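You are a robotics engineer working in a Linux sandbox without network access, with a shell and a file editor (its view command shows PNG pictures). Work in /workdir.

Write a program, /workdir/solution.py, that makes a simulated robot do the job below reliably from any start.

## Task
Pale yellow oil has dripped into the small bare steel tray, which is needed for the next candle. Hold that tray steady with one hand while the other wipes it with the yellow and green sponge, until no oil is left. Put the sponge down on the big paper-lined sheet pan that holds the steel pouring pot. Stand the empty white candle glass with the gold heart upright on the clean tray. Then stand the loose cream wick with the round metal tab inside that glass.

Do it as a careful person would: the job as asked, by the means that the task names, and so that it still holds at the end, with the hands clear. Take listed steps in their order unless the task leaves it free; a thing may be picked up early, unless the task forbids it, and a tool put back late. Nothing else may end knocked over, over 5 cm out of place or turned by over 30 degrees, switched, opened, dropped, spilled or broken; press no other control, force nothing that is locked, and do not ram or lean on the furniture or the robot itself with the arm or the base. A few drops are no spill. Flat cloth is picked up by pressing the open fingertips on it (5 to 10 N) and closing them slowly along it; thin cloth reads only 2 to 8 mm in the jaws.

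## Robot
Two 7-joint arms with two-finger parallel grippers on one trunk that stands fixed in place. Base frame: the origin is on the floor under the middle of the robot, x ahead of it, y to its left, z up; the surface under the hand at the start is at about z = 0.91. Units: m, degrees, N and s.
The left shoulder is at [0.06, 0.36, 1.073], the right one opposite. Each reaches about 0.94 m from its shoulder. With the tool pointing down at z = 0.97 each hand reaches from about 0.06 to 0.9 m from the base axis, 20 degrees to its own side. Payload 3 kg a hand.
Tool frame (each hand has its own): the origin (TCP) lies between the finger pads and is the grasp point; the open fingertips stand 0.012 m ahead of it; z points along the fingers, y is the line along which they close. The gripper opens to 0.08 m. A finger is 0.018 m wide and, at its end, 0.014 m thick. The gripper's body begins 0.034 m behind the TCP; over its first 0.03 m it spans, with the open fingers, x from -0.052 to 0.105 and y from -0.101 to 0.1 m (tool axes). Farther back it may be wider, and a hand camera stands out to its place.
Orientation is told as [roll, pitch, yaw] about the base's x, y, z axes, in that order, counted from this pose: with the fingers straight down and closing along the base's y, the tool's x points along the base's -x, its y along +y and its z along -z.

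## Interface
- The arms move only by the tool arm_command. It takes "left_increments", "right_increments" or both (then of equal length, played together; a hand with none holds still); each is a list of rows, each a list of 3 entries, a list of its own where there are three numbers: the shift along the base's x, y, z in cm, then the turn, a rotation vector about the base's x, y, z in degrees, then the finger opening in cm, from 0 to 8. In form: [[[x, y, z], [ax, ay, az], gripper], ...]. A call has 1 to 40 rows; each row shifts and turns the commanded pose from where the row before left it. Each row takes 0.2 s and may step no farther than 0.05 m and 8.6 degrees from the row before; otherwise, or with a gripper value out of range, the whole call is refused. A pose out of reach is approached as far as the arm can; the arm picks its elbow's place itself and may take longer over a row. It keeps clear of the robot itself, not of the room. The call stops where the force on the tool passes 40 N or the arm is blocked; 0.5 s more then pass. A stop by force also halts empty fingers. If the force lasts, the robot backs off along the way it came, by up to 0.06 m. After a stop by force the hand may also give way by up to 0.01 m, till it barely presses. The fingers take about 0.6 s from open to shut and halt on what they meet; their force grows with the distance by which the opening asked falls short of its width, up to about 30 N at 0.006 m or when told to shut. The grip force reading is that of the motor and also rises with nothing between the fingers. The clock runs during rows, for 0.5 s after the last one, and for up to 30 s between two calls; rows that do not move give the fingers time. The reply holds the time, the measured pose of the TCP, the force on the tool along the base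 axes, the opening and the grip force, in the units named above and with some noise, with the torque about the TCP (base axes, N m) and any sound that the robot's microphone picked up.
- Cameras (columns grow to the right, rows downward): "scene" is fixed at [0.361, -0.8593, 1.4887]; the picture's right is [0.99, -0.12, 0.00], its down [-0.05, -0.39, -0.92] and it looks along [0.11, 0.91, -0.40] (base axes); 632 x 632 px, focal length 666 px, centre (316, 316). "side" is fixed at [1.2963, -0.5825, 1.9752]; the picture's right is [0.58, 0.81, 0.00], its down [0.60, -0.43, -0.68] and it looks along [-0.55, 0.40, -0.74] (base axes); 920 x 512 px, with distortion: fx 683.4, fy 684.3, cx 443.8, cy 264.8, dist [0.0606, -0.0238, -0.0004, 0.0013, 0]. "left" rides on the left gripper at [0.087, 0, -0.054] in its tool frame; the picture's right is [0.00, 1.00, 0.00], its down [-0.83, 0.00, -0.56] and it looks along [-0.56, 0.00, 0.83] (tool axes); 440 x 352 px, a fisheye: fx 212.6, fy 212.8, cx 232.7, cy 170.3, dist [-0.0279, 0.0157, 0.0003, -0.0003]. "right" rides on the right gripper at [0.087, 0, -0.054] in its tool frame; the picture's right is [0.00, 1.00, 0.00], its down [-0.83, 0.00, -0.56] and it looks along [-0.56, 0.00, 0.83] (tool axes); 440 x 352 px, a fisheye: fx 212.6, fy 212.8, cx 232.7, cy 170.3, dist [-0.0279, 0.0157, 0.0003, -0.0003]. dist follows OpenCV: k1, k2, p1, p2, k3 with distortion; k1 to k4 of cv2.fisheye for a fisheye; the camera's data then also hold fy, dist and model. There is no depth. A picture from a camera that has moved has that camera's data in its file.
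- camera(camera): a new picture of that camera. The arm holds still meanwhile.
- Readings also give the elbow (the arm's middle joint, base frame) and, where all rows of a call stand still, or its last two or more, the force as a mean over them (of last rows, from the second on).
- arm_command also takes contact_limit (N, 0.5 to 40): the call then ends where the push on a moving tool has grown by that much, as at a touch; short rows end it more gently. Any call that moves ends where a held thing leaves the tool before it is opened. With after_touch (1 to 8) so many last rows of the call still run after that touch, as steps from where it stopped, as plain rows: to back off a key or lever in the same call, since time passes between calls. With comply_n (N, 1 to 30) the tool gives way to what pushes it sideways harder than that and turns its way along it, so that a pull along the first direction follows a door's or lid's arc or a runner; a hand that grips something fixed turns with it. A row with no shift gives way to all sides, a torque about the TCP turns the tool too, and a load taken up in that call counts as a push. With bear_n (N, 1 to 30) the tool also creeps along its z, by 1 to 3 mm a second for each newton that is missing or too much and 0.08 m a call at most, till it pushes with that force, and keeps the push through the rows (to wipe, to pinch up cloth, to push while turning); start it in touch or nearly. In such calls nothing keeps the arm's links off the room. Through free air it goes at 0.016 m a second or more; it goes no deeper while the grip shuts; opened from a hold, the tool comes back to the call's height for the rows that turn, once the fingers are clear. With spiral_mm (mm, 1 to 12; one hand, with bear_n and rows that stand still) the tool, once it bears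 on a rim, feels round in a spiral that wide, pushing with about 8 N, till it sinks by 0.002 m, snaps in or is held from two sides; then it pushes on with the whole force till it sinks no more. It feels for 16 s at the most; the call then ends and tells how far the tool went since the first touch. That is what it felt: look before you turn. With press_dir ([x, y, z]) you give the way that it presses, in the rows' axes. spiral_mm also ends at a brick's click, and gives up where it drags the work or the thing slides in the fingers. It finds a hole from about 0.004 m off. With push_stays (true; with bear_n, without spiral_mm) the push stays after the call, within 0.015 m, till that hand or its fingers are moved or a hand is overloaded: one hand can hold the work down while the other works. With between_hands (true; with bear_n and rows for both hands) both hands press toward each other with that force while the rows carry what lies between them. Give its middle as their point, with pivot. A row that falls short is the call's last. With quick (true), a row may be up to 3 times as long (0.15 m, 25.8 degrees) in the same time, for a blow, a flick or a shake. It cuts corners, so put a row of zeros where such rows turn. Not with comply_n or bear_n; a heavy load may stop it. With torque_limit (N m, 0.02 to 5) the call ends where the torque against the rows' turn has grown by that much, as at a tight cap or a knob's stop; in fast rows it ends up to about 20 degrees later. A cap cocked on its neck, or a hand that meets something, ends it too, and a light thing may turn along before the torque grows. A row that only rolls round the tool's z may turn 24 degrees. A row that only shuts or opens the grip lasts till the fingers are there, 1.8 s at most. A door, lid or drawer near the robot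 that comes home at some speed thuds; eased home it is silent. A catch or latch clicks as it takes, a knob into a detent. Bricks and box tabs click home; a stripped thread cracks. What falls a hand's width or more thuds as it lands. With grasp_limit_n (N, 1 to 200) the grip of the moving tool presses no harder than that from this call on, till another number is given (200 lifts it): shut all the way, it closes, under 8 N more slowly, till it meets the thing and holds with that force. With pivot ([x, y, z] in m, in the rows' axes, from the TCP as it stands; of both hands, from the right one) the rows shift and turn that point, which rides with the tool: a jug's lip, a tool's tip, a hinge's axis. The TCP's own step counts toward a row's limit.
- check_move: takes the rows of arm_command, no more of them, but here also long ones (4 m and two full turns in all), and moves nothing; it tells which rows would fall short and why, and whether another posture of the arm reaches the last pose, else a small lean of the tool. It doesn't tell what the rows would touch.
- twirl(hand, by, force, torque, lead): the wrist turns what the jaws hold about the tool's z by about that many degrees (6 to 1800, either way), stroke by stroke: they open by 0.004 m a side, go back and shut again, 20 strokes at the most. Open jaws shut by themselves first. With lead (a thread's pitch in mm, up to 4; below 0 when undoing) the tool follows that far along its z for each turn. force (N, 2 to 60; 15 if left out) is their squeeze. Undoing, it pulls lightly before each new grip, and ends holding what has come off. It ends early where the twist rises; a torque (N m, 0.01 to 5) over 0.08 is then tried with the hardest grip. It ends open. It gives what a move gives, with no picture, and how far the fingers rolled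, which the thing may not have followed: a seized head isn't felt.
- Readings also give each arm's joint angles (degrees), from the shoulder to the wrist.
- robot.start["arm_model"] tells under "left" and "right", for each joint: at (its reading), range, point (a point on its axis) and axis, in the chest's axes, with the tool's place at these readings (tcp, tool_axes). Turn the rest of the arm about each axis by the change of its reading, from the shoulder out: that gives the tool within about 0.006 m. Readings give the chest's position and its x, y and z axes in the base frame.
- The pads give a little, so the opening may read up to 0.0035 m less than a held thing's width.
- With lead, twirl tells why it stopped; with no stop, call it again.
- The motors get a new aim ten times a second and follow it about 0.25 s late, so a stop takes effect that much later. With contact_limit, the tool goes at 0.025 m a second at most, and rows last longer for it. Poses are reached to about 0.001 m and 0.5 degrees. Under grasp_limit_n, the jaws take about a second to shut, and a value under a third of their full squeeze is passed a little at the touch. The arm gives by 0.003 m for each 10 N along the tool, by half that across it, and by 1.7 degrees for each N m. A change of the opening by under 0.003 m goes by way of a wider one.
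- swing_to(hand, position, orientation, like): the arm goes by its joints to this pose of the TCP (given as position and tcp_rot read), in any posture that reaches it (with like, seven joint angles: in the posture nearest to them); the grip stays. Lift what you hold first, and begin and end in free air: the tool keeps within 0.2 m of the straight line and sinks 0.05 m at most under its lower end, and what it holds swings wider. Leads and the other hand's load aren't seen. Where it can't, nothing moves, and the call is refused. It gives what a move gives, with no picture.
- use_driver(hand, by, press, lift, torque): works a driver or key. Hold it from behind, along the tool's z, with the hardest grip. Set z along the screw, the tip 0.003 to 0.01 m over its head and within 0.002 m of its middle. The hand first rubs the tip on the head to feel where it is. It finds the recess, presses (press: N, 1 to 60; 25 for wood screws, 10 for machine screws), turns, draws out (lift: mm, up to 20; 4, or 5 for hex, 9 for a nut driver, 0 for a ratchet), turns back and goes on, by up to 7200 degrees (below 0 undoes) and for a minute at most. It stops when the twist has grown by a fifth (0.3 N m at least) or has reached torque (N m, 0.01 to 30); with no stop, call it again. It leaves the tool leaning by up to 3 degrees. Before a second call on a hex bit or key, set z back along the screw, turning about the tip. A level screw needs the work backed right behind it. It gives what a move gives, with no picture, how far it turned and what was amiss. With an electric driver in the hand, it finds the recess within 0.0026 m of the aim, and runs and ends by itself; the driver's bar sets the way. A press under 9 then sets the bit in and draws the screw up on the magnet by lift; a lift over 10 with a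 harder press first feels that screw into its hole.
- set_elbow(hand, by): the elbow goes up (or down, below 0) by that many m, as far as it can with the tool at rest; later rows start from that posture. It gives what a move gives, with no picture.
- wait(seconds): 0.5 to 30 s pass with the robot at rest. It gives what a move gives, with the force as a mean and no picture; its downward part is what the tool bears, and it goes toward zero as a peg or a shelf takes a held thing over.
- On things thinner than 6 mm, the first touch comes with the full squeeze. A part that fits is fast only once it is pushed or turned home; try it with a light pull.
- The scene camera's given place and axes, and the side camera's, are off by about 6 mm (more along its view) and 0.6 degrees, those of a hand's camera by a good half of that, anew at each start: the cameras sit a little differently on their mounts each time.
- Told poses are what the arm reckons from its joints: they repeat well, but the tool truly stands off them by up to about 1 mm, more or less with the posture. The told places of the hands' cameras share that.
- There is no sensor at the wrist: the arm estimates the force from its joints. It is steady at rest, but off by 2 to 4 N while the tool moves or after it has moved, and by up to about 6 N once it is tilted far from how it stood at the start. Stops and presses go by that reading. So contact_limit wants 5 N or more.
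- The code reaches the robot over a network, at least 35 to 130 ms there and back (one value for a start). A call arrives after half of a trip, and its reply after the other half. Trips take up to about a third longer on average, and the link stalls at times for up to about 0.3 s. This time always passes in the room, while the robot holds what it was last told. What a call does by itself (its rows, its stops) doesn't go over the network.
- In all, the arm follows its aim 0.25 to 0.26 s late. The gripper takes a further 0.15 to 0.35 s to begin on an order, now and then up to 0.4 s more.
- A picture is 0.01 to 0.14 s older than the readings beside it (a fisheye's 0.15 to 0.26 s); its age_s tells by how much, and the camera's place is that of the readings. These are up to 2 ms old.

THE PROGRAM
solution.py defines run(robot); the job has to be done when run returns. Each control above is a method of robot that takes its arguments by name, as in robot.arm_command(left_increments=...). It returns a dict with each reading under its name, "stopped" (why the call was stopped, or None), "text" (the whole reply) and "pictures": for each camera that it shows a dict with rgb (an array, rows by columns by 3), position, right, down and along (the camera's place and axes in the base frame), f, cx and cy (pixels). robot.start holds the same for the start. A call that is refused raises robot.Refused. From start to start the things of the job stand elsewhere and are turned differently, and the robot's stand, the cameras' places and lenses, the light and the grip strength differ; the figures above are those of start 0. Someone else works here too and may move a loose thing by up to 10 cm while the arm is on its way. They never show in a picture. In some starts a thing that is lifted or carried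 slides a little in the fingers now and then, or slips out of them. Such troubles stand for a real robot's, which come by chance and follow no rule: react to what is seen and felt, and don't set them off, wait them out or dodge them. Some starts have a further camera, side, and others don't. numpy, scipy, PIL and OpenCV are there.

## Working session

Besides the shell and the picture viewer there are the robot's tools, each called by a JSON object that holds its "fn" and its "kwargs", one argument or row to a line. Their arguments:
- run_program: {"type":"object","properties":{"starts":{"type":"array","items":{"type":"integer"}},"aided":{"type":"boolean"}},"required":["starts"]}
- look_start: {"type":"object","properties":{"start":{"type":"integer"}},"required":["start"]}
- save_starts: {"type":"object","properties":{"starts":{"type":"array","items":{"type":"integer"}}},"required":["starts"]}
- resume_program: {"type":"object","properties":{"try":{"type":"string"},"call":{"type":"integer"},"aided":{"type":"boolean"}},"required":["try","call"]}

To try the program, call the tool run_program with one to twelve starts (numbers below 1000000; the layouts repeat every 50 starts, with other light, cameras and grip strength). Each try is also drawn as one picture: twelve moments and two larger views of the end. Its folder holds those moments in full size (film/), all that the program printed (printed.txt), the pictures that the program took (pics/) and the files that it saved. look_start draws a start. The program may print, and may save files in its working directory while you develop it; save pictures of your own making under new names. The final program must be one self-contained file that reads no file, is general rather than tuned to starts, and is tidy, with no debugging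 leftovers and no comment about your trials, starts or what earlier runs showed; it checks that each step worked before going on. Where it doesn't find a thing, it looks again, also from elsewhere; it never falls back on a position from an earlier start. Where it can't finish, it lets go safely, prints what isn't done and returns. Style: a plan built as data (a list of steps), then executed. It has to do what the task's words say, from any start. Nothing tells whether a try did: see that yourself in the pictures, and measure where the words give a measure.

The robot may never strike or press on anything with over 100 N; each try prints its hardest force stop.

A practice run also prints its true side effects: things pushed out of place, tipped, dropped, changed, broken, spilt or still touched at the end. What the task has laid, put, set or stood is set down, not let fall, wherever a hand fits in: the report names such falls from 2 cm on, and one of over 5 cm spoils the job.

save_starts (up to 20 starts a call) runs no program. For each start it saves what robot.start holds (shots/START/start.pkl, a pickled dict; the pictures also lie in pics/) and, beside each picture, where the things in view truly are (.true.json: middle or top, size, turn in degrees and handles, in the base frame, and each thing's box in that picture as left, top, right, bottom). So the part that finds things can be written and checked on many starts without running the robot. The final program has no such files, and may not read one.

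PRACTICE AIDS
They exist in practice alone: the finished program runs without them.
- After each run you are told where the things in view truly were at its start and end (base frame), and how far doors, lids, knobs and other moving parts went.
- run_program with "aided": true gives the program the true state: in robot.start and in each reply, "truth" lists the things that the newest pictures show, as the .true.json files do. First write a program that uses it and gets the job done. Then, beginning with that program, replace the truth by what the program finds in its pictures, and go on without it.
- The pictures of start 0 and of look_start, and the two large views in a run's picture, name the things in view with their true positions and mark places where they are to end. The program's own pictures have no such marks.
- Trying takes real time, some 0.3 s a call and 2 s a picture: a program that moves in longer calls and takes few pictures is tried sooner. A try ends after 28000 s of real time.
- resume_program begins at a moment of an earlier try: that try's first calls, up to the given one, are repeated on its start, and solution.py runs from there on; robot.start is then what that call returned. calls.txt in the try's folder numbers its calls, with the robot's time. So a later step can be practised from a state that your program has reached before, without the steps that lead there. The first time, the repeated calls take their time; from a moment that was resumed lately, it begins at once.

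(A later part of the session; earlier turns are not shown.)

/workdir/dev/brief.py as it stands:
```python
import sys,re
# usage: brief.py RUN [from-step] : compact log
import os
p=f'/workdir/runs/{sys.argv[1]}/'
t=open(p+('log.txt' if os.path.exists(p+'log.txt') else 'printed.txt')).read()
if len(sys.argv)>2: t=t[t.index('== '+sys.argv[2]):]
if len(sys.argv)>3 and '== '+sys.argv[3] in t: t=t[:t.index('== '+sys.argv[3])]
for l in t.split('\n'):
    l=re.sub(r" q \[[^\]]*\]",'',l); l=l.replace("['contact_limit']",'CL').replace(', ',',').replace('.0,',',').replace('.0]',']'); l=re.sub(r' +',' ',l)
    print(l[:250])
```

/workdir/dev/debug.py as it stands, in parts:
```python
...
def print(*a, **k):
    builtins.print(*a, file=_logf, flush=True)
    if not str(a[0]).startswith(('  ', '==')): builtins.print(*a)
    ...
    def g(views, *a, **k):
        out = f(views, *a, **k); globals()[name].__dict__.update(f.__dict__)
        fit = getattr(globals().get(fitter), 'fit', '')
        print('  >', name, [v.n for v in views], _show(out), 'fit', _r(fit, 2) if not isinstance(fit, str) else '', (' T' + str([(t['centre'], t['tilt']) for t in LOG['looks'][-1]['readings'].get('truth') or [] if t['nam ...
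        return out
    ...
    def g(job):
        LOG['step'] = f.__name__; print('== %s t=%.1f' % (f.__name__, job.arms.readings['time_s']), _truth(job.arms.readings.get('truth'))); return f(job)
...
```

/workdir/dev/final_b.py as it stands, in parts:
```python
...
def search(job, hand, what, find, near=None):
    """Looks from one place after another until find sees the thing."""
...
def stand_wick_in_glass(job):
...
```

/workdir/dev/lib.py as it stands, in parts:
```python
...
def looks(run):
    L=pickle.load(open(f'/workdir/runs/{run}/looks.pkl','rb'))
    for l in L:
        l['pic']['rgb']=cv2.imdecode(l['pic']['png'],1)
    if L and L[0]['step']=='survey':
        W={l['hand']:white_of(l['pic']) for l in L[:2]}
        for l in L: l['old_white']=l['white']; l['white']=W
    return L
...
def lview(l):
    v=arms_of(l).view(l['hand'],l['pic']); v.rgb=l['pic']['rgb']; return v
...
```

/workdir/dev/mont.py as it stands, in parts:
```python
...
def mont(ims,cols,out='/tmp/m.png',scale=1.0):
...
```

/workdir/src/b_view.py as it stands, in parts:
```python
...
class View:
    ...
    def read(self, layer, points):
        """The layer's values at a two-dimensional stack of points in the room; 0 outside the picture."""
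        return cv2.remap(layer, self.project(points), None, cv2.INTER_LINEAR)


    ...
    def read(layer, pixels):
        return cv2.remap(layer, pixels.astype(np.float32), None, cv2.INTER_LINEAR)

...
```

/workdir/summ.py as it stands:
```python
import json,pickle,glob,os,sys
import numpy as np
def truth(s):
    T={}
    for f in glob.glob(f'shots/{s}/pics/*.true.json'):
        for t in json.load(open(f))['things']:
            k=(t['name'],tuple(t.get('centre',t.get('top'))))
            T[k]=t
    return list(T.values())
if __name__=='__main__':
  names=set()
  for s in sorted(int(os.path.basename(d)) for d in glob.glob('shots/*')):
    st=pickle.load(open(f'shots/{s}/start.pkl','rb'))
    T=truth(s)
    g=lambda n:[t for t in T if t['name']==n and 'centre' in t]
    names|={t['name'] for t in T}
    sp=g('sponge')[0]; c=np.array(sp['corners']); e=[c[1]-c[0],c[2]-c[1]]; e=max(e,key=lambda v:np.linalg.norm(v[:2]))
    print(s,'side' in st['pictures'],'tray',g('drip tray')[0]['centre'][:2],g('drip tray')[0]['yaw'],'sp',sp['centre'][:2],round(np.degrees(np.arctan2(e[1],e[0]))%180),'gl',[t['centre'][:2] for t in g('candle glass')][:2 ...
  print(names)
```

{"fn": "run_program", "kwargs": {
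  "starts": [116,134,152,104,156,133,164,127]
}}

```text
start 116: the program ran to its end; ended at 163 s after 105 calls; force stops 0; side effects: none; picture: runs/059_start116/film.png
truly, at the start (base frame, m): sponge middle [0.348, -0.085, 0.926]; drip tray middle [0.429, 0.136, 0.915], turned 62.0 degrees; front sheet pan top [0.735, -0.074, 0.912], turned -91.0 degrees; candle glass middle [0.716, -0.009, 0.956], turned -91.0 degrees; drip tray top [0.426, 0.137, 0.912], turned 62.0 degrees; tabbed wick middle [0.749, -0.077, 0.918], turned -91.0 degrees; kitchen scale tare button middle [0.594, 0.465, 0.929], slid to -0.0 (shut 0.0, open 0.002); curled label strip middle [0.632, 0.031, 0.927], turned -91.0 degrees; stirring stick middle [0.738, -0.193, 0.914], turned -2.0 degrees; sheet pan middle [0.735, -0.074, 0.923], turned -91.0 degrees; stirring stick middle [0.74, -0.244, 0.914], turned -3.0 degrees; candle glass middle [0.718, 0.093, 0.956], turned -91.0 degrees; parchment liner middle [0.743, -0.074, 0.914], its own corners [[0.59, 0.137, 0.913], [0.585, -0.281, 0.913], [0.889, -0.263, 0.932], [0.893, 0.111, 0.93]], 100% lying open; beaker middle [0.834, -0.186, 0.947], turned 95.0 degrees; beaker middle [0.838, -0.243, 0.947], turned 95.0 degrees
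truly, at the end (base frame, m): sponge middle [0.64, -0.144, 0.929]; drip tray middle [0.429, 0.136, 0.915], turned 62.0 degrees; front sheet pan top [0.735, -0.074, 0.912], turned -91.0 degrees; candle glass middle [0.428, 0.133, 0.957], turned -61.0 degrees; drip tray top [0.426, 0.137, 0.912], turned 62.0 degrees; tabbed wick middle [0.437, 0.132, 1.005], turned 58.0 degrees; kitchen scale tare button middle [0.594, 0.465, 0.929], slid to -0.0 (shut 0.0, open 0.002); fig candle middle [0.63, -0.61, 0.954], turned -90.0 degrees; thermometer key middle [0.6, 0.662, 0.924], slid to -0.0 (shut 0.0, open 0.002); tool drawer middle [0.487, -0.48, 0.829], slid to 0.0 (shut 0.0, open 0.3); probe thermometer middle [0.6, 0.76, 0.917], turned -90.0 degrees; kitchen scale middle [0.68, 0.52, 0.919], turned -90.0 degrees; pine candle middle [0.65, -0.73, 0.954], turned -90.0 degrees
truly, parts that move: kitchen scale tare button slides from 0 (shut) to 2 (open) mm: -0 at the start, -0 to -0 on the way, -0 at the end; label drawer slides from 0 (shut) to 300 (open) mm: 0 at the start, 0 to 0 on the way, 0 at the end; tool drawer slides from 0 (shut) to 300 (open) mm: 0 at the start, 0 to 0 on the way, 0 at the end; thermometer key slides from 0 (shut) to 2 (open) mm: -0 at the start, -0 to -0 on the way, -0 at the end
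Done.
END t 162.5

start 134: the program ran to its end; ended at 158 s after 105 calls; force stops 0; side effects: none; picture: runs/059_start134/film.png
truly, at the start (base frame, m): sponge middle [0.407, -0.13, 0.926]; drip tray middle [0.483, 0.137, 0.915], turned 111.0 degrees; front sheet pan top [0.785, -0.074, 0.912], turned -91.0 degrees; candle glass middle [0.766, -0.009, 0.956], turned -91.0 degrees; drip tray top [0.48, 0.136, 0.912], turned 111.0 degrees; tabbed wick middle [0.799, -0.077, 0.918], turned -91.0 degrees; candle glass middle [0.768, 0.093, 0.956], turned -91.0 degrees; curled label strip middle [0.682, 0.031, 0.927], turned -91.0 degrees; kitchen scale tare button middle [0.644, 0.465, 0.929], slid to -0.0 (shut 0.0, open 0.002); pouring pot middle [0.869, 0.03, 0.972], turned 89.0 degrees; kitchen scale middle [0.73, 0.52, 0.919], turned -90.0 degrees; stirring stick middle [0.79, -0.244, 0.914], turned -3.0 degrees; stirring stick middle [0.788, -0.193, 0.914], turned -2.0 degrees
truly, at the end (base frame, m): sponge middle [0.701, -0.143, 0.929]; drip tray middle [0.483, 0.137, 0.915], turned 111.0 degrees; front sheet pan top [0.785, -0.074, 0.912], turned -91.0 degrees; candle glass middle [0.486, 0.142, 0.957], turned -79.0 degrees; drip tray top [0.48, 0.136, 0.912], turned 111.0 degrees; tabbed wick middle [0.486, 0.141, 1.005], turned 51.0 degrees; kitchen scale tare button middle [0.644, 0.465, 0.929], slid to -0.0 (shut 0.0, open 0.002); fig candle middle [0.68, -0.61, 0.954], turned -90.0 degrees; tool drawer middle [0.537, -0.48, 0.829], slid to 0.0 (shut 0.0, open 0.3); probe thermometer middle [0.65, 0.76, 0.917], turned -90.0 degrees
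truly, parts that move: kitchen scale tare button slides from 0 (shut) to 2 (open) mm: -0 at the start, -0 to -0 on the way, -0 at the end; label drawer slides from 0 (shut) to 300 (open) mm: 0 at the start, 0 to 0 on the way, 0 at the end; tool drawer slides from 0 (shut) to 300 (open) mm: 0 at the start, 0 to 0 on the way, 0 at the end; thermometer key slides from 0 (shut) to 2 (open) mm: -0 at the start, -0 to -0 on the way, -0 at the end
Done.
END t 157.6

start 152: the program ran to its end; ended at 152 s after 101 calls; force stops 0; side effects: none; picture: runs/059_start152/film.png
truly, at the start (base frame, m): sponge middle [0.364, -0.146, 0.926]; drip tray middle [0.42, 0.08, 0.915], turned -90.0 degrees; front sheet pan top [0.735, -0.124, 0.912], turned -91.0 degrees; candle glass middle [0.716, -0.059, 0.956], turned -91.0 degrees; drip tray top [0.423, 0.08, 0.912], turned -90.0 degrees; tabbed wick middle [0.749, -0.127, 0.918], turned -91.0 degrees; candle glass middle [0.718, 0.043, 0.956], turned -91.0 degrees; curled label strip middle [0.632, -0.019, 0.927], turned -91.0 degrees; pouring pot middle [0.819, -0.02, 0.972], turned 89.0 degrees; kitchen scale tare button middle [0.594, 0.415, 0.929], slid to -0.0 (shut 0.0, open 0.002); stirring stick middle [0.738, -0.243, 0.914], turned -2.0 degrees; stirring stick middle [0.74, -0.294, 0.914], turned -3.0 degrees; sheet pan middle [0.735, -0.124, 0.923], turned -91.0 degrees; parchment liner middle [0.743, -0.124, 0.914], its own corners [[0.59, 0.087, 0.913], [0.585, -0.331, 0.913], [0.889, -0.313, 0.932], [0.893, 0.061, 0.93]], 100% lying open; kitchen scale middle [0.68, 0.47, 0.919], turned -90.0 degrees; beaker middle [0.834, -0.236, 0.947], turned 95.0 degrees
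truly, at the end (base frame, m): sponge middle [0.646, -0.202, 0.929]; drip tray middle [0.42, 0.08, 0.915], turned -90.0 degrees; front sheet pan top [0.735, -0.124, 0.912], turned -91.0 degrees; candle glass middle [0.426, 0.082, 0.957], turned -78.0 degrees; drip tray top [0.423, 0.08, 0.912], turned -90.0 degrees; tabbed wick middle [0.432, 0.084, 1.005], turned 63.0 degrees; kitchen scale tare button middle [0.594, 0.415, 0.929], slid to -0.0 (shut 0.0, open 0.002); thermometer key middle [0.6, 0.612, 0.924], slid to -0.0 (shut 0.0, open 0.002); probe thermometer middle [0.6, 0.71, 0.917], turned -90.0 degrees; fig candle middle [0.63, -0.66, 0.954], turned -90.0 degrees; tool drawer middle [0.487, -0.53, 0.829], slid to 0.0 (shut 0.0, open 0.3); kitchen scale middle [0.68, 0.47, 0.919], turned -90.0 degrees
truly, parts that move: kitchen scale tare button slides from 0 (shut) to 2 (open) mm: -0 at the start, -0 to -0 on the way, -0 at the end; label drawer slides from 0 (shut) to 300 (open) mm: 0 at the start, 0 to 0 on the way, 0 at the end; thermometer key slides from 0 (shut) to 2 (open) mm: -0 at the start, -0 to -0 on the way, -0 at the end; tool drawer slides from 0 (shut) to 300 (open) mm: 0 at the start, 0 to 0 on the way, 0 at the end
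Done.
END t 151.5

start 104: the program ran to its end; ended at 147 s after 103 calls; force stops 0; side effects: none; picture: runs/059_start104/film.png
truly, at the start (base frame, m): sponge middle [0.465, -0.134, 0.926]; drip tray middle [0.415, 0.118, 0.915], turned -122.0 degrees; front sheet pan top [0.735, -0.074, 0.912], turned -91.0 degrees; candle glass middle [0.716, -0.009, 0.956], turned -91.0 degrees; drip tray top [0.418, 0.116, 0.912], turned -122.0 degrees; tabbed wick middle [0.749, -0.077, 0.918], turned -91.0 degrees; curled label strip middle [0.632, 0.031, 0.927], turned -91.0 degrees; kitchen scale tare button middle [0.594, 0.465, 0.929], slid to -0.0 (shut 0.0, open 0.002); candle glass middle [0.718, 0.093, 0.956], turned -91.0 degrees; stirring stick middle [0.738, -0.193, 0.914], turned -2.0 degrees; sheet pan middle [0.735, -0.074, 0.923], turned -91.0 degrees; stirring stick middle [0.74, -0.244, 0.914], turned -3.0 degrees; parchment liner middle [0.743, -0.074, 0.914], its own corners [[0.59, 0.137, 0.913], [0.585, -0.281, 0.913], [0.889, -0.263, 0.932], [0.893, 0.111, 0.93]], 100% lying open; kitchen scale middle [0.68, 0.52, 0.919], turned -90.0 degrees; pouring pot middle [0.819, 0.03, 0.972], turned 89.0 degrees; beaker middle [0.834, -0.186, 0.947], turned 95.0 degrees
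truly, at the end (base frame, m): sponge middle [0.641, -0.15, 0.929]; drip tray middle [0.415, 0.118, 0.915], turned -122.0 degrees; front sheet pan top [0.735, -0.074, 0.912], turned -91.0 degrees; candle glass middle [0.414, 0.12, 0.957], turned -82.0 degrees; drip tray top [0.418, 0.116, 0.912], turned -122.0 degrees; tabbed wick middle [0.426, 0.143, 1.005], turned 52.0 degrees; kitchen scale tare button middle [0.594, 0.465, 0.929], slid to -0.0 (shut 0.0, open 0.002); fig candle middle [0.63, -0.61, 0.954], turned -90.0 degrees; thermometer key middle [0.6, 0.662, 0.924], slid to -0.0 (shut 0.0, open 0.002); tool drawer middle [0.487, -0.48, 0.829], slid to 0.0 (shut 0.0, open 0.3); probe thermometer middle [0.6, 0.76, 0.917], turned -90.0 degrees; kitchen scale middle [0.68, 0.52, 0.919], turned -90.0 degrees; pine candle middle [0.65, -0.73, 0.954], turned -90.0 degrees
truly, parts that move: kitchen scale tare button slides from 0 (shut) to 2 (open) mm: -0 at the start, -0 to -0 on the way, -0 at the end; label drawer slides from 0 (shut) to 300 (open) mm: 0 at the start, 0 to 0 on the way, 0 at the end; tool drawer slides from 0 (shut) to 300 (open) mm: 0 at the start, 0 to 0 on the way, 0 at the end; thermometer key slides from 0 (shut) to 2 (open) mm: -0 at the start, -0 to -0 on the way, -0 at the end
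Done.
END t 147.2

start 156: the program ran to its end; ended at 151 s after 100 calls; force stops 0; side effects: none; picture: runs/059_start156/film.png
truly, at the start (base frame, m): sponge middle [0.403, -0.249, 0.926]; drip tray middle [0.423, 0.095, 0.915], turned 157.0 degrees; front sheet pan top [0.735, -0.124, 0.912], turned -91.0 degrees; candle glass middle [0.716, -0.059, 0.956], turned -91.0 degrees; drip tray top [0.422, 0.092, 0.912], turned 157.0 degrees; tabbed wick middle [0.749, -0.127, 0.918], turned -91.0 degrees; candle glass middle [0.718, 0.043, 0.956], turned -91.0 degrees; kitchen scale tare button middle [0.594, 0.415, 0.929], slid to -0.0 (shut 0.0, open 0.002); curled label strip middle [0.632, -0.019, 0.927], turned -91.0 degrees; pouring pot middle [0.819, -0.02, 0.972], turned 89.0 degrees; kitchen scale middle [0.68, 0.47, 0.919], turned -90.0 degrees; stirring stick middle [0.738, -0.243, 0.914], turned -2.0 degrees; stirring stick middle [0.74, -0.294, 0.914], turned -3.0 degrees; sheet pan middle [0.735, -0.124, 0.923], turned -91.0 degrees; parchment liner middle [0.743, -0.124, 0.914], its own corners [[0.59, 0.087, 0.913], [0.585, -0.331, 0.913], [0.889, -0.313, 0.932], [0.893, 0.061, 0.93]], 100% lying open; beaker middle [0.834, -0.236, 0.947], turned 95.0 degrees
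truly, at the end (base frame, m): sponge middle [0.643, -0.191, 0.929]; drip tray middle [0.423, 0.095, 0.915], turned 157.0 degrees; front sheet pan top [0.735, -0.124, 0.912], turned -91.0 degrees; candle glass middle [0.424, 0.097, 0.957], turned -75.0 degrees; drip tray top [0.422, 0.092, 0.912], turned 157.0 degrees; tabbed wick middle [0.43, 0.097, 1.005], turned 53.0 degrees; kitchen scale tare button middle [0.594, 0.415, 0.929], slid to -0.0 (shut 0.0, open 0.002); probe thermometer middle [0.6, 0.71, 0.917], turned -90.0 degrees; fig candle middle [0.63, -0.66, 0.954], turned -90.0 degrees; tool drawer middle [0.487, -0.53, 0.829], slid to 0.0 (shut 0.0, open 0.3); kitchen scale middle [0.68, 0.47, 0.919], turned -90.0 degrees
truly, parts that move: kitchen scale tare button slides from 0 (shut) to 2 (open) mm: -0 at the start, -0 to -0 on the way, -0 at the end; label drawer slides from 0 (shut) to 300 (open) mm: 0 at the start, 0 to 0 on the way, 0 at the end; tool drawer slides from 0 (shut) to 300 (open) mm: 0 at the start, 0 to 0 on the way, 0 at the end; thermometer key slides from 0 (shut) to 2 (open) mm: -0 at the start, -0 to -0 on the way, -0 at the end
Done.
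END t 151.4

start 133: the program ran to its end; ended at 160 s after 103 calls; force stops 0; side effects: none; picture: runs/059_start133/film.png
truly, at the start (base frame, m): sponge middle [0.442, -0.051, 0.926]; drip tray middle [0.47, 0.112, 0.915], turned 171.0 degrees; front sheet pan top [0.785, -0.074, 0.912], turned -91.0 degrees; candle glass middle [0.766, -0.009, 0.956], turned -91.0 degrees; drip tray top [0.47, 0.109, 0.912], turned 171.0 degrees; tabbed wick middle [0.799, -0.077, 0.918], turned -91.0 degrees; stirring stick middle [0.788, -0.193, 0.914], turned -2.0 degrees; stirring stick middle [0.79, -0.244, 0.914], turned -3.0 degrees; kitchen scale tare button middle [0.644, 0.465, 0.929], slid to -0.0 (shut 0.0, open 0.002); candle glass middle [0.768, 0.093, 0.956], turned -91.0 degrees; sheet pan middle [0.785, -0.074, 0.923], turned -91.0 degrees; parchment liner middle [0.793, -0.074, 0.914], its own corners [[0.64, 0.137, 0.913], [0.635, -0.281, 0.913], [0.939, -0.263, 0.932], [0.943, 0.111, 0.93]], 100% lying open; beaker middle [0.884, -0.186, 0.947], turned 95.0 degrees; beaker middle [0.888, -0.243, 0.947], turned 95.0 degrees; curled label strip middle [0.682, 0.031, 0.927], turned -91.0 degrees; kitchen scale middle [0.73, 0.52, 0.919], turned -90.0 degrees
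truly, at the end (base frame, m): sponge middle [0.701, -0.146, 0.929]; drip tray middle [0.47, 0.112, 0.915], turned 171.0 degrees; front sheet pan top [0.785, -0.074, 0.912], turned -91.0 degrees; candle glass middle [0.471, 0.115, 0.957], turned -78.0 degrees; drip tray top [0.47, 0.109, 0.912], turned 171.0 degrees; tabbed wick middle [0.475, 0.116, 1.005], turned 63.0 degrees; kitchen scale tare button middle [0.644, 0.465, 0.929], slid to -0.0 (shut 0.0, open 0.002); fig candle middle [0.68, -0.61, 0.954], turned -90.0 degrees; tool drawer middle [0.537, -0.48, 0.829], slid to 0.0 (shut 0.0, open 0.3); probe thermometer middle [0.65, 0.76, 0.917], turned -90.0 degrees
truly, parts that move: kitchen scale tare button slides from 0 (shut) to 2 (open) mm: -0 at the start, -0 to -0 on the way, -0 at the end; label drawer slides from 0 (shut) to 300 (open) mm: 0 at the start, 0 to 0 on the way, 0 at the end; tool drawer slides from 0 (shut) to 300 (open) mm: 0 at the start, 0 to 0 on the way, 0 at the end; thermometer key slides from 0 (shut) to 2 (open) mm: -0 at the start, -0 to -0 on the way, -0 at the end
Done.
END t 160.2

start 164: the program ran to its end; ended at 161 s after 104 calls; force stops 0; side effects: none; picture: runs/059_start164/film.png
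truly, at the start (base frame, m): sponge middle [0.434, -0.251, 0.926]; drip tray middle [0.47, 0.08, 0.915], turned -90.0 degrees; front sheet pan top [0.785, -0.124, 0.912], turned -91.0 degrees; candle glass middle [0.766, -0.059, 0.956], turned -91.0 degrees; drip tray top [0.473, 0.08, 0.912], turned -90.0 degrees; tabbed wick middle [0.799, -0.127, 0.918], turned -91.0 degrees; stirring stick middle [0.79, -0.294, 0.914], turned -3.0 degrees; stirring stick middle [0.788, -0.243, 0.914], turned -2.0 degrees; curled label strip middle [0.682, -0.019, 0.927], turned -91.0 degrees
truly, at the end (base frame, m): sponge middle [0.701, -0.192, 0.929]; drip tray middle [0.47, 0.08, 0.915], turned -90.0 degrees; front sheet pan top [0.785, -0.124, 0.912], turned -91.0 degrees; candle glass middle [0.473, 0.08, 0.957], turned -72.0 degrees; drip tray top [0.473, 0.08, 0.912], turned -90.0 degrees; tabbed wick middle [0.478, 0.083, 1.005], turned 54.0 degrees; kitchen scale tare button middle [0.644, 0.415, 0.929], slid to -0.0 (shut 0.0, open 0.002); thermometer key middle [0.65, 0.612, 0.924], slid to -0.0 (shut 0.0, open 0.002); tool drawer middle [0.537, -0.53, 0.829], slid to 0.0 (shut 0.0, open 0.3); probe thermometer middle [0.65, 0.71, 0.917], turned -90.0 degrees; fig candle middle [0.68, -0.66, 0.954], turned -90.0 degrees
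truly, parts that move: label drawer slides from 0 (shut) to 300 (open) mm: 0 at the start, 0 to 0 on the way, 0 at the end; tool drawer slides from 0 (shut) to 300 (open) mm: 0 at the start, 0 to 0 on the way, 0 at the end; kitchen scale tare button slides from 0 (shut) to 2 (open) mm: -0 at the start, -0 to -0 on the way, -0 at the end; thermometer key slides from 0 (shut) to 2 (open) mm: -0 at the start, -0 to -0 on the way, -0 at the end
Done.
END t 161.4

start 127: the program ran to its end; ended at 160 s after 105 calls; force stops 0; side effects: none; picture: runs/059_start127/film.png
truly, at the start (base frame, m): sponge middle [0.394, -0.207, 0.926]; drip tray middle [0.433, 0.14, 0.915], turned 14.0 degrees; front sheet pan top [0.735, -0.074, 0.912], turned -91.0 degrees; candle glass middle [0.716, -0.009, 0.956], turned -91.0 degrees; drip tray top [0.432, 0.143, 0.912], turned 14.0 degrees; tabbed wick middle [0.749, -0.077, 0.918], turned -91.0 degrees; curled label strip middle [0.632, 0.031, 0.927], turned -91.0 degrees; kitchen scale tare button middle [0.594, 0.465, 0.929], slid to -0.0 (shut 0.0, open 0.002); candle glass middle [0.718, 0.093, 0.956], turned -91.0 degrees; stirring stick middle [0.738, -0.193, 0.914], turned -2.0 degrees; stirring stick middle [0.74, -0.244, 0.914], turned -3.0 degrees; sheet pan middle [0.735, -0.074, 0.923], turned -91.0 degrees; parchment liner middle [0.743, -0.074, 0.914], its own corners [[0.59, 0.137, 0.913], [0.585, -0.281, 0.913], [0.889, -0.263, 0.932], [0.893, 0.111, 0.93]], 100% lying open; beaker middle [0.834, -0.186, 0.947], turned 95.0 degrees; beaker middle [0.838, -0.243, 0.947], turned 95.0 degrees
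truly, at the end (base frame, m): sponge middle [0.649, -0.149, 0.929]; drip tray middle [0.433, 0.14, 0.915], turned 14.0 degrees; front sheet pan top [0.735, -0.074, 0.912], turned -91.0 degrees; candle glass middle [0.44, 0.149, 0.957], turned -63.0 degrees; drip tray top [0.432, 0.143, 0.912], turned 14.0 degrees; tabbed wick middle [0.443, 0.148, 1.005], turned 58.0 degrees; kitchen scale tare button middle [0.594, 0.465, 0.929], slid to -0.0 (shut 0.0, open 0.002); fig candle middle [0.63, -0.61, 0.954], turned -90.0 degrees; thermometer key middle [0.6, 0.662, 0.924], slid to -0.0 (shut 0.0, open 0.002); tool drawer middle [0.487, -0.48, 0.829], slid to 0.0 (shut 0.0, open 0.3); probe thermometer middle [0.6, 0.76, 0.917], turned -90.0 degrees; kitchen scale middle [0.68, 0.52, 0.919], turned -90.0 degrees; pine candle middle [0.65, -0.73, 0.954], turned -90.0 degrees
truly, parts that move: kitchen scale tare button slides from 0 (shut) to 2 (open) mm: -0 at the start, -0 to -0 on the way, -0 at the end; label drawer slides from 0 (shut) to 300 (open) mm: 0 at the start, 0 to 0 on the way, 0 at the end; tool drawer slides from 0 (shut) to 300 (open) mm: 0 at the start, 0 to 0 on the way, 0 at the end; thermometer key slides from 0 (shut) to 2 (open) mm: -0 at the start, -0 to -0 on the way, -0 at the end
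Done.
END t 160.0
```

```bash
cd /workdir; python dev/brief.py 059_start104 hang_wick_over_glass | cut -c1-190; cat dev/t14.py
```

```text
== hang_wick_over_glass t=104.7 
 107.8 l n12 [0.4221,0.0564,1.1604] [-41,0,11] e0.4 F [0.1,-0.9,-1.8] w 0.0018 45.0 
 107.8 r n7 [0.4169,-0.1394,1.0998] [85,-50,-0] e0.3 F [-1,0.2,-0.3] w 0.0798 0.0 
 109.6 l n5 [0.4212,0.137,1.1595] [-33,0,10] e0.6 F [0.2,-0.8,-0.7] w 0.0018 45.0 
 > refit_wick [20] z[-0.055,-0.042,0.998] fit [0.45,-1.51,4.28,-6.95,-1.76,-4.19,0.48] T[]
 > find_glass [20] [0.4134,0.1184] fit [0.85,-0.44] 
 110.9 l n1 [0.4178,0.1254,1.1598] [-34,2,6] e0.4 F [-0.5,-0.9,-0.6] w 0.0018 44.2 
 > refit_wick [21] z[-0.009,-0.011,1] fit [0.52,-2.32,4.42,-4,0.18,-0.38,-2.04] T[]
 > find_glass [21] [0.4134,0.1184] fit [0.84,-0.33] 
 112.8 r n4 [0.413,-0.0016,1.07] [85,-50,0] e0.4 F [-0.4,0.2,-0.7] w 0.0798 0.1 
 > refit_wick [22] z[-0.009,-0.004,1] fit [0.33,-1.2,2.69,-1.77,-0.14,-0.03,7.97] T[]
 114.3 r n4 [0.4166,-0.1401,1.0996] [85,-50,0] e0.7 F [-0.6,1.2,-0.3] w 0.0798 0.0 
== stand_wick_in_glass t=114.3 
 116.1 l n5 [0.4169,0.1256,1.0813] [-34,2,6] e0.4 F [-0.8,-2.5,0] w 0.0018 45.0 
 > refit_wick [23] z[0.007,0.003,1] fit [0.51,-1.88,4.61,-6.72,0.02,0.71,0] T[]
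 > find_glass [23] [0.4137,0.1175] fit [0.83,-0.41] 
 117.4 l n1 [0.4131,0.1157,1.0721] [-35,2,10] e0.5 F [-0.8,-0.9,-0.5] w 0.0018 45.7 
 119.4 l n25 [0.4133,0.1152,1.0681] [-35,2,10] e20.9 F [-0.9,-1.3,1.6] w 0.0016 45.2 CL stopped in row 7 (left hand): touch,as far along as the tool got 
 120.5 l n3 [0.4126,0.1156,1.0714] [-35,2,10] e1.1 F [-0.2,-1.2,-0.9] w 0.0016 45.0 
 122.0 l n25 [0.4127,0.1154,1.0689] [-35,2,10] e21.7 F [-0.2,-0.5,0.1] w 0.0016 44.7 CL stopped in row 5 (left hand): touch,as far along as the tool got 
 137.0 l n4 [0.4088,0.1079,1.1183] [-35,2,10] e0.7 F [-1,-1.2,-0.1] w 0.0421 0.0 
== check_wick_in_glass t=137.0 
 140.0 l n2 [0.4014,0.0718,1.1247] [-34,-0,0] e0.9 F [0,-1.1,-1] w 0.0421 0.1 
 140.0 r n11 [0.3791,-0.5001,1.22] [45,-0,0] e0.9 F [1.1,1.3,0.1] w 0.0798 0.1 
 141.5 l n3 [0.4514,0.1465,1.1247] [-34,0,0] e0.5 F [-1.3,-2,0.2] w 0.0421 0.0 
 141.5 r n1 [0.3807,-0.4994,1.2198] [45,-0,0] e0.9 F [0.9,1.1,0.4] w 0.0798 0.1 
 > find_glass [24,25] [0.4134,0.1171] fit [0.83,-0.53] 
 > find_wick_in_glass [24,25] tab[0.4202,0.1318,0.931] z[0.06,0.08,0.99] x[0.62,0.78,-0.1] mid[0.4269,0.1412,1.0057] fit [0.29,0.4] 
== put_back t=141.5 
== clear_hands t=141.5 
 147.2 l n11 [0.3802,0.4995,1.2196] [-45,0,0] e0.7 F [-1.1,-1.5,-0.4] w 0.0421 0.0 
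 147.2 r n1 [0.3802,-0.5005,1.2199] [45,0,-0] e0.5 F [1,0.9,0.1] w 0.0798 0.0 
Done.
END t 147.2

from lib import *
def tray_top(l,tray):
    v=lview(l); step=0.0004
    cells=grid((-0.1,0.1,-0.07,0.07),step)
    pts=placed(tray,raised(cells,FLOOR_Z).reshape(-1,3)).reshape(cells.shape[:2]+(3,))
    return cv2.remap(v.rgb[...,::-1].copy(),v.project(pts),None,cv2.INTER_CUBIC)
if __name__=='__main__':
  rows=[]
  for run in sys.argv[1:]:
    L=looks(run); a=[l for l in L if l['step']=='hold_tray'][-1]; b=[l for l in L if l['step']=='check_tray_clean']
    b=min(b,key=lambda l:l['pic']['position'][2])
    rows.append(np.vstack([tray_top(a,b['job']['tray']),tray_top(b,b['job']['tray'])]))
  cv2.imwrite('/tmp/m.png',np.hstack(rows))
```

View /workdir/runs/059_start104/film.png

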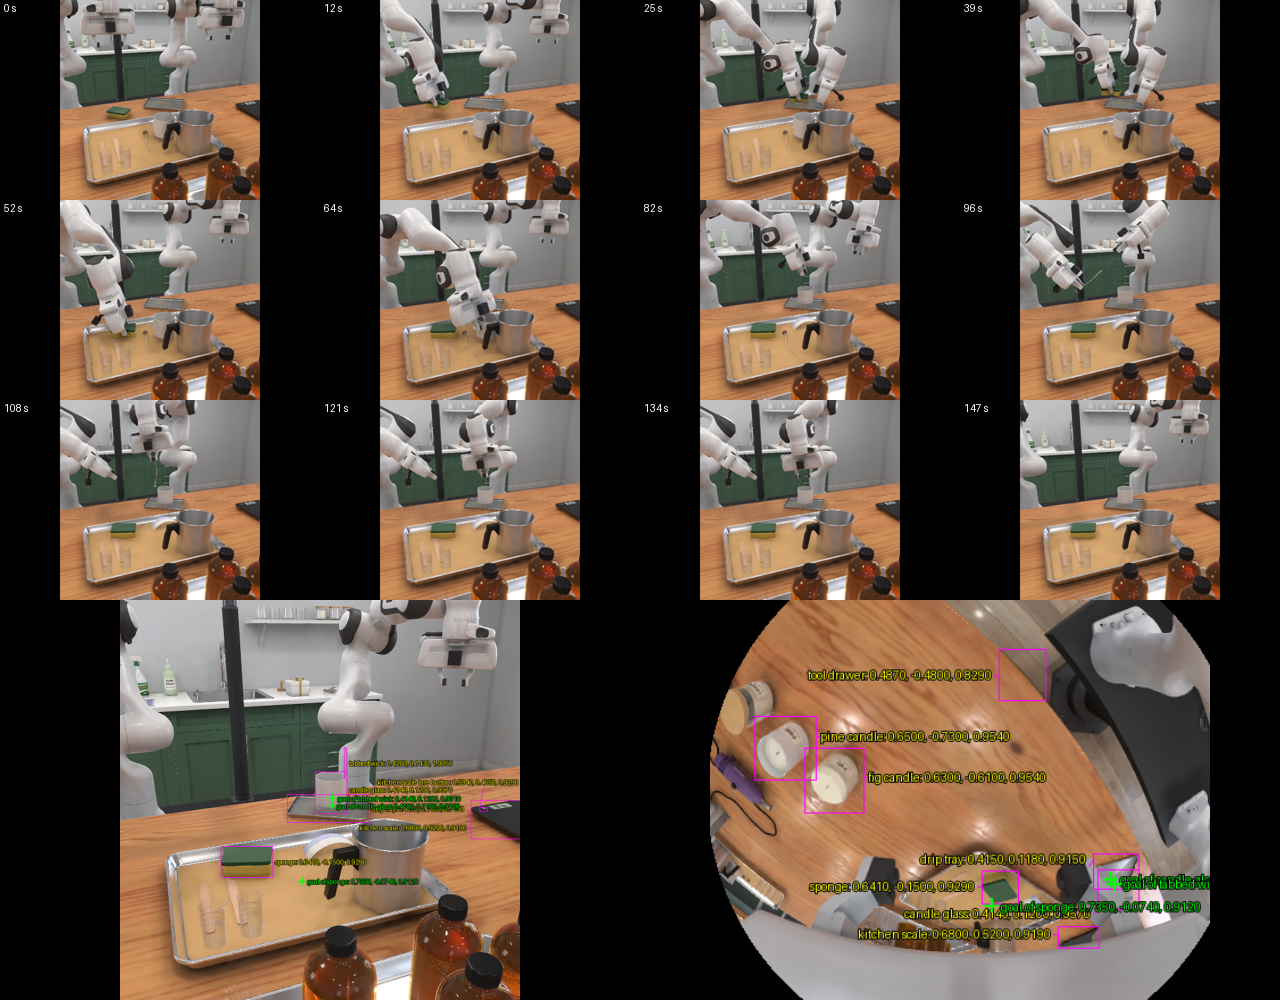

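```bash
cd /workdir/dev; cat > w14.py <<'E'
from lib import *
L=looks('059_start104'); ims=[]
for k in (21,22,23,24,25):
    v=lview(L[k]); im=v.rgb[...,::-1].copy(); ims.append(cv2.resize(im[40:330,80:400],None,fx=1.8,fy=1.8,interpolation=cv2.INTER_CUBIC))
mont(ims,3)
E
python w14.py; grep -h "find_wick_in_glass\|refit" ../runs/059*/log.txt | sed 's/.*> //; s/tab.*fit/ fit/; s/ T\[\]//' | awk '{printf "%s %s | ", substr($1,1,6), $0 ~ /refit/ ? $7 : $(NF-1) $NF} /in_glass/{print ""}'
```

```text
refit_ fit | refit_ [0.45, | refit_ [0.52, | refit_ [0.33, | refit_ [0.51, | find_w [0.29,0.4] | 
refit_ fit | refit_ [0.46, | refit_ [0.38, | refit_ [0.46, | find_w [0.51,0.28] | 
refit_ fit | refit_ [0.51, | refit_ [0.44, | refit_ [0.55, | find_w [0.55,0.28] | 
refit_ fit | refit_ [0.46, | refit_ [0.43, | refit_ [0.55, | find_w [0.54,0.28] | 
refit_ fit | refit_ [0.57, | refit_ [0.49, | refit_ [0.44, | refit_ [0.52, | find_w [0.51,0.3] | 
refit_ fit | refit_ [0.5, | refit_ [0.5, | refit_ [0.53, | find_w [0.51,0.28] | 
refit_ fit | refit_ [0.47, | refit_ [0.39, | refit_ [0.53, | find_w [0.49,0.27] | 
refit_ fit | refit_ [0.52, | refit_ [0.41, | refit_ [0.5, | find_w [0.48,0.25] | 
```

View /tmp/m.png

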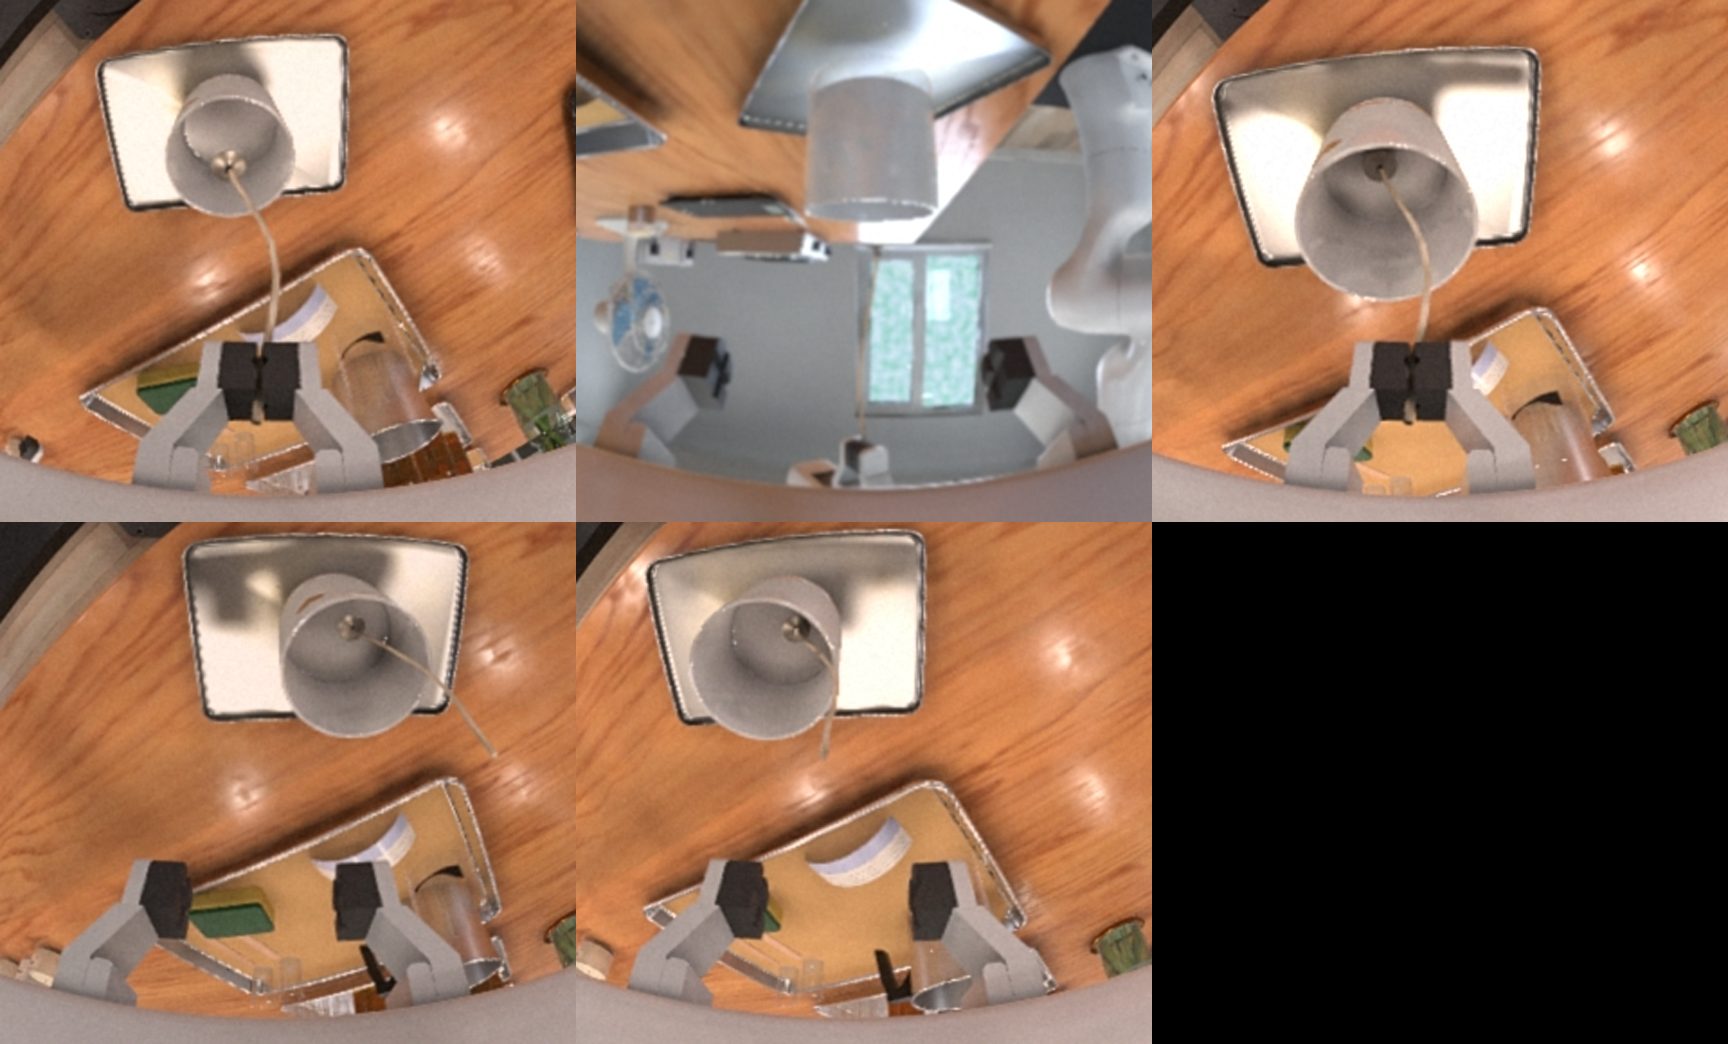

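```bash
cd /workdir; cat > dev/w15.py <<'E'
import glob,re,ast,numpy as np
for f in sorted(glob.glob('runs/0[3-5]*/log.txt')):
    t=open(f).read()
    for part in re.findall(r'== stand_wick_in_glass(.*?)(?:== put_back|== take_wick_out|$)',t,re.S):
        ls=part.split('\n'); prev=None; out=[]; exp=None
        for l in ls:
            m=re.match(r'\s+([\d.]+) l n(\d+) (\[[^\]]*\]) (\[[^\]]*\]) e(\S+) F (\[[^\]]*\])',l)
            if m:
                z=ast.literal_eval(m[3])[2]; F=ast.literal_eval(m[6])
                if 'contact_limit' in l:
                    if exp is None: exp=prev[0]-0.009
                    row=re.search(r'in row (\d+)',l)
                    out.append('%+.1f(F%+.1f r%s)'%(1000*(z-exp),F[2]-prev[1][2],row and row[1]))
                prev=(z,F)
        m=re.search(r'find_wick_in_glass.* fit (.*)',part); g=re.findall(r'refit_wick.*fit (\[[^\]]*\])',part); h=re.findall(r'find_glass.*fit (\[[^\]]*\])',part)
        if out: print(f.split('/')[1].replace('_start','/'),*out,'wz',g and ast.literal_eval(g[-1])[3],'gz',h and 10*ast.literal_eval(h[0])[1].__round__(1),m and m[1].strip())
E
python dev/w15.py
```

```text
031/19 -3.2(F+0.6 r5) wz -2.39 gz -3.0 [0.52, 0.28]
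031/20 -2.7(F-0.6 r5) wz -1.92 gz -5.0 [0.21, 0.46]
031/20 -5.2(F+0.4 r6) wz -2.34 gz -6.0 [0.47, 0.25]
031/24 -1.4(F+1.1 r4) wz -1.31 gz -4.0 [0.19, 0.39]
031/24 -3.6(F-0.3 r5) wz -0.3 gz -3.0 [0.51, 0.25]
031/27 -8.2(F-0.1 r6) wz 0.28 gz -3.0 [0.52, 0.25]
035/0 -1.1(F-0.5 r5) wz -0.32 gz -5.0 [0.54, 0.27]
035/2 -2.2(F-0.3 r5) wz -5.45 gz -1.0 [0.49, 0.27]
035/3 -5.2(F+0.0 r5) wz 0.74 gz -1.0 [0.57, 0.3]
035/7 -4.6(F-1.9 r6) wz -5.46 gz -3.0 [0.25, 0.59]
035/7 -1.9(F-0.5 r5) wz -6.65 gz -4.0 [0.5, 0.25]
035/70 -6.6(F+1.3 r6) wz -2.72 gz -8.0 [0.3, 0.25]
035/70 -4.1(F-0.2 r5) wz -5.48 gz -4.0 [0.32, 0.22]
035/74 -1.2(F-0.5 r5) wz -3.0 gz -0.0 [0.5, 0.26]
038/20 +2.6(F-0.1 r8) -1.2(F+1.5 r10) -1.6(F+1.6 r7) wz -3.99 gz -6.0 [0.48, 0.25]
038/24 +0.1(F+0.2 r11) +0.6(F+0.1 r5) wz 0.33 gz -1.0 [0.56, 0.27]
038/29 +1.8(F-0.9 r9) +0.2(F+1.2 r8) -1.6(F+0.2 r8) -1.5(F+1.1 r7) wz 0.68 gz -1.0 [0.48, 0.26]
038/5 -1.3(F-1.9 r12) -1.5(F+0.9 r6) wz 1.38 gz 3.0 [0.44, 0.26]
038/58 +2.4(F+1.0 r8) +2.0(F+0.3 r6) wz -4.62 gz -1.0 [0.48, 0.26]
038/7 +0.9(F+0.4 r10) +0.7(F+1.8 r6) wz -3.54 gz -4.0 [0.5, 0.25]
039/51 -0.9(F+1.5 r12) -2.0(F+1.1 r8) -2.3(F+1.5 r7) wz -1.6 gz -2.0 [0.48, 0.24]
040/62 -0.2(F-0.6 r12) -0.3(F+0.7 r6) wz -0.76 gz -4.0 [0.54, 0.28]
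040/66 +0.9(F+1.2 r10) +0.6(F-0.7 r7) wz -0.28 gz -3.0 [0.47, 0.25]
042/30 -2.3(F+0.9 r13) -2.9(F+0.8 r7) wz 4.42 gz -4.0 [0.5, 0.27]
042/34 +2.6(F+0.9 r8) +2.6(F+1.6 r6) wz -3.12 gz -6.0 [0.52, 0.26]
055/103 -1.3(F-0.4 r12) -1.7(F+0.1 r6) wz -4.23 gz -7.0 [0.51, 0.27]
055/108 -1.1(F-0.4 r12) -1.1(F+1.1 r6) wz -2.34 gz -7.0 [0.53, 0.25]
055/121 -2.7(F-0.2 r13) -3.8(F+0.5 r8) -2.7(F+0.7 r5) -2.8(F+2.2 r7) wz -3.43 gz -7.0 [0.51, 0.27]
055/125 +3.4(F-1.2 r7) -1.7(F+1.9 r12) -2.1(F+2.0 r9) wz -3.22 gz -6.0 [0.5, 0.28]
055/80 +5.0(F+0.4 r6) +4.9(F+1.6 r6) wz -6.72 gz -4.0 [0.32, 0.43]
055/84 +2.2(F-1.3 r9) +1.9(F+2.0 r7) wz -3.66 gz -6.0 [0.53, 0.26]
059/104 +5.0(F+2.1 r7) +5.8(F+1.0 r5) wz -6.72 gz -4.0 [0.29, 0.4]
059/116 +2.0(F+1.9 r9) -2.3(F+0.0 r11) -1.4(F-0.9 r6) -1.5(F+0.7 r6) wz 2.42 gz -5.0 [0.51, 0.28]
059/127 -4.3(F+1.1 r16) -1.8(F+0.1 r4) -3.8(F-0.1 r8) -4.0(F+0.6 r7) wz -1.82 gz -3.0 [0.55, 0.28]
059/133 +5.4(F-0.2 r7) +3.2(F+1.4 r8) +3.4(F+1.4 r6) wz -2.97 gz -4.0 [0.54, 0.28]
059/134 +1.4(F+0.4 r9) +1.4(F+0.6 r6) wz -1.89 gz 3.0 [0.51, 0.3]
059/152 +0.2(F-0.7 r10) +0.0(F+0.2 r6) wz 1.74 gz 1.0 [0.51, 0.28]
059/156 +0.9(F+1.3 r9) +0.7(F+1.5 r6) wz -2.98 gz -5.0 [0.49, 0.27]
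059/164 +1.3(F+1.0 r9) +0.4(F+0.7 r7) +0.8(F-0.1 r5) wz -4.64 gz -7.0 [0.48, 0.25]
```

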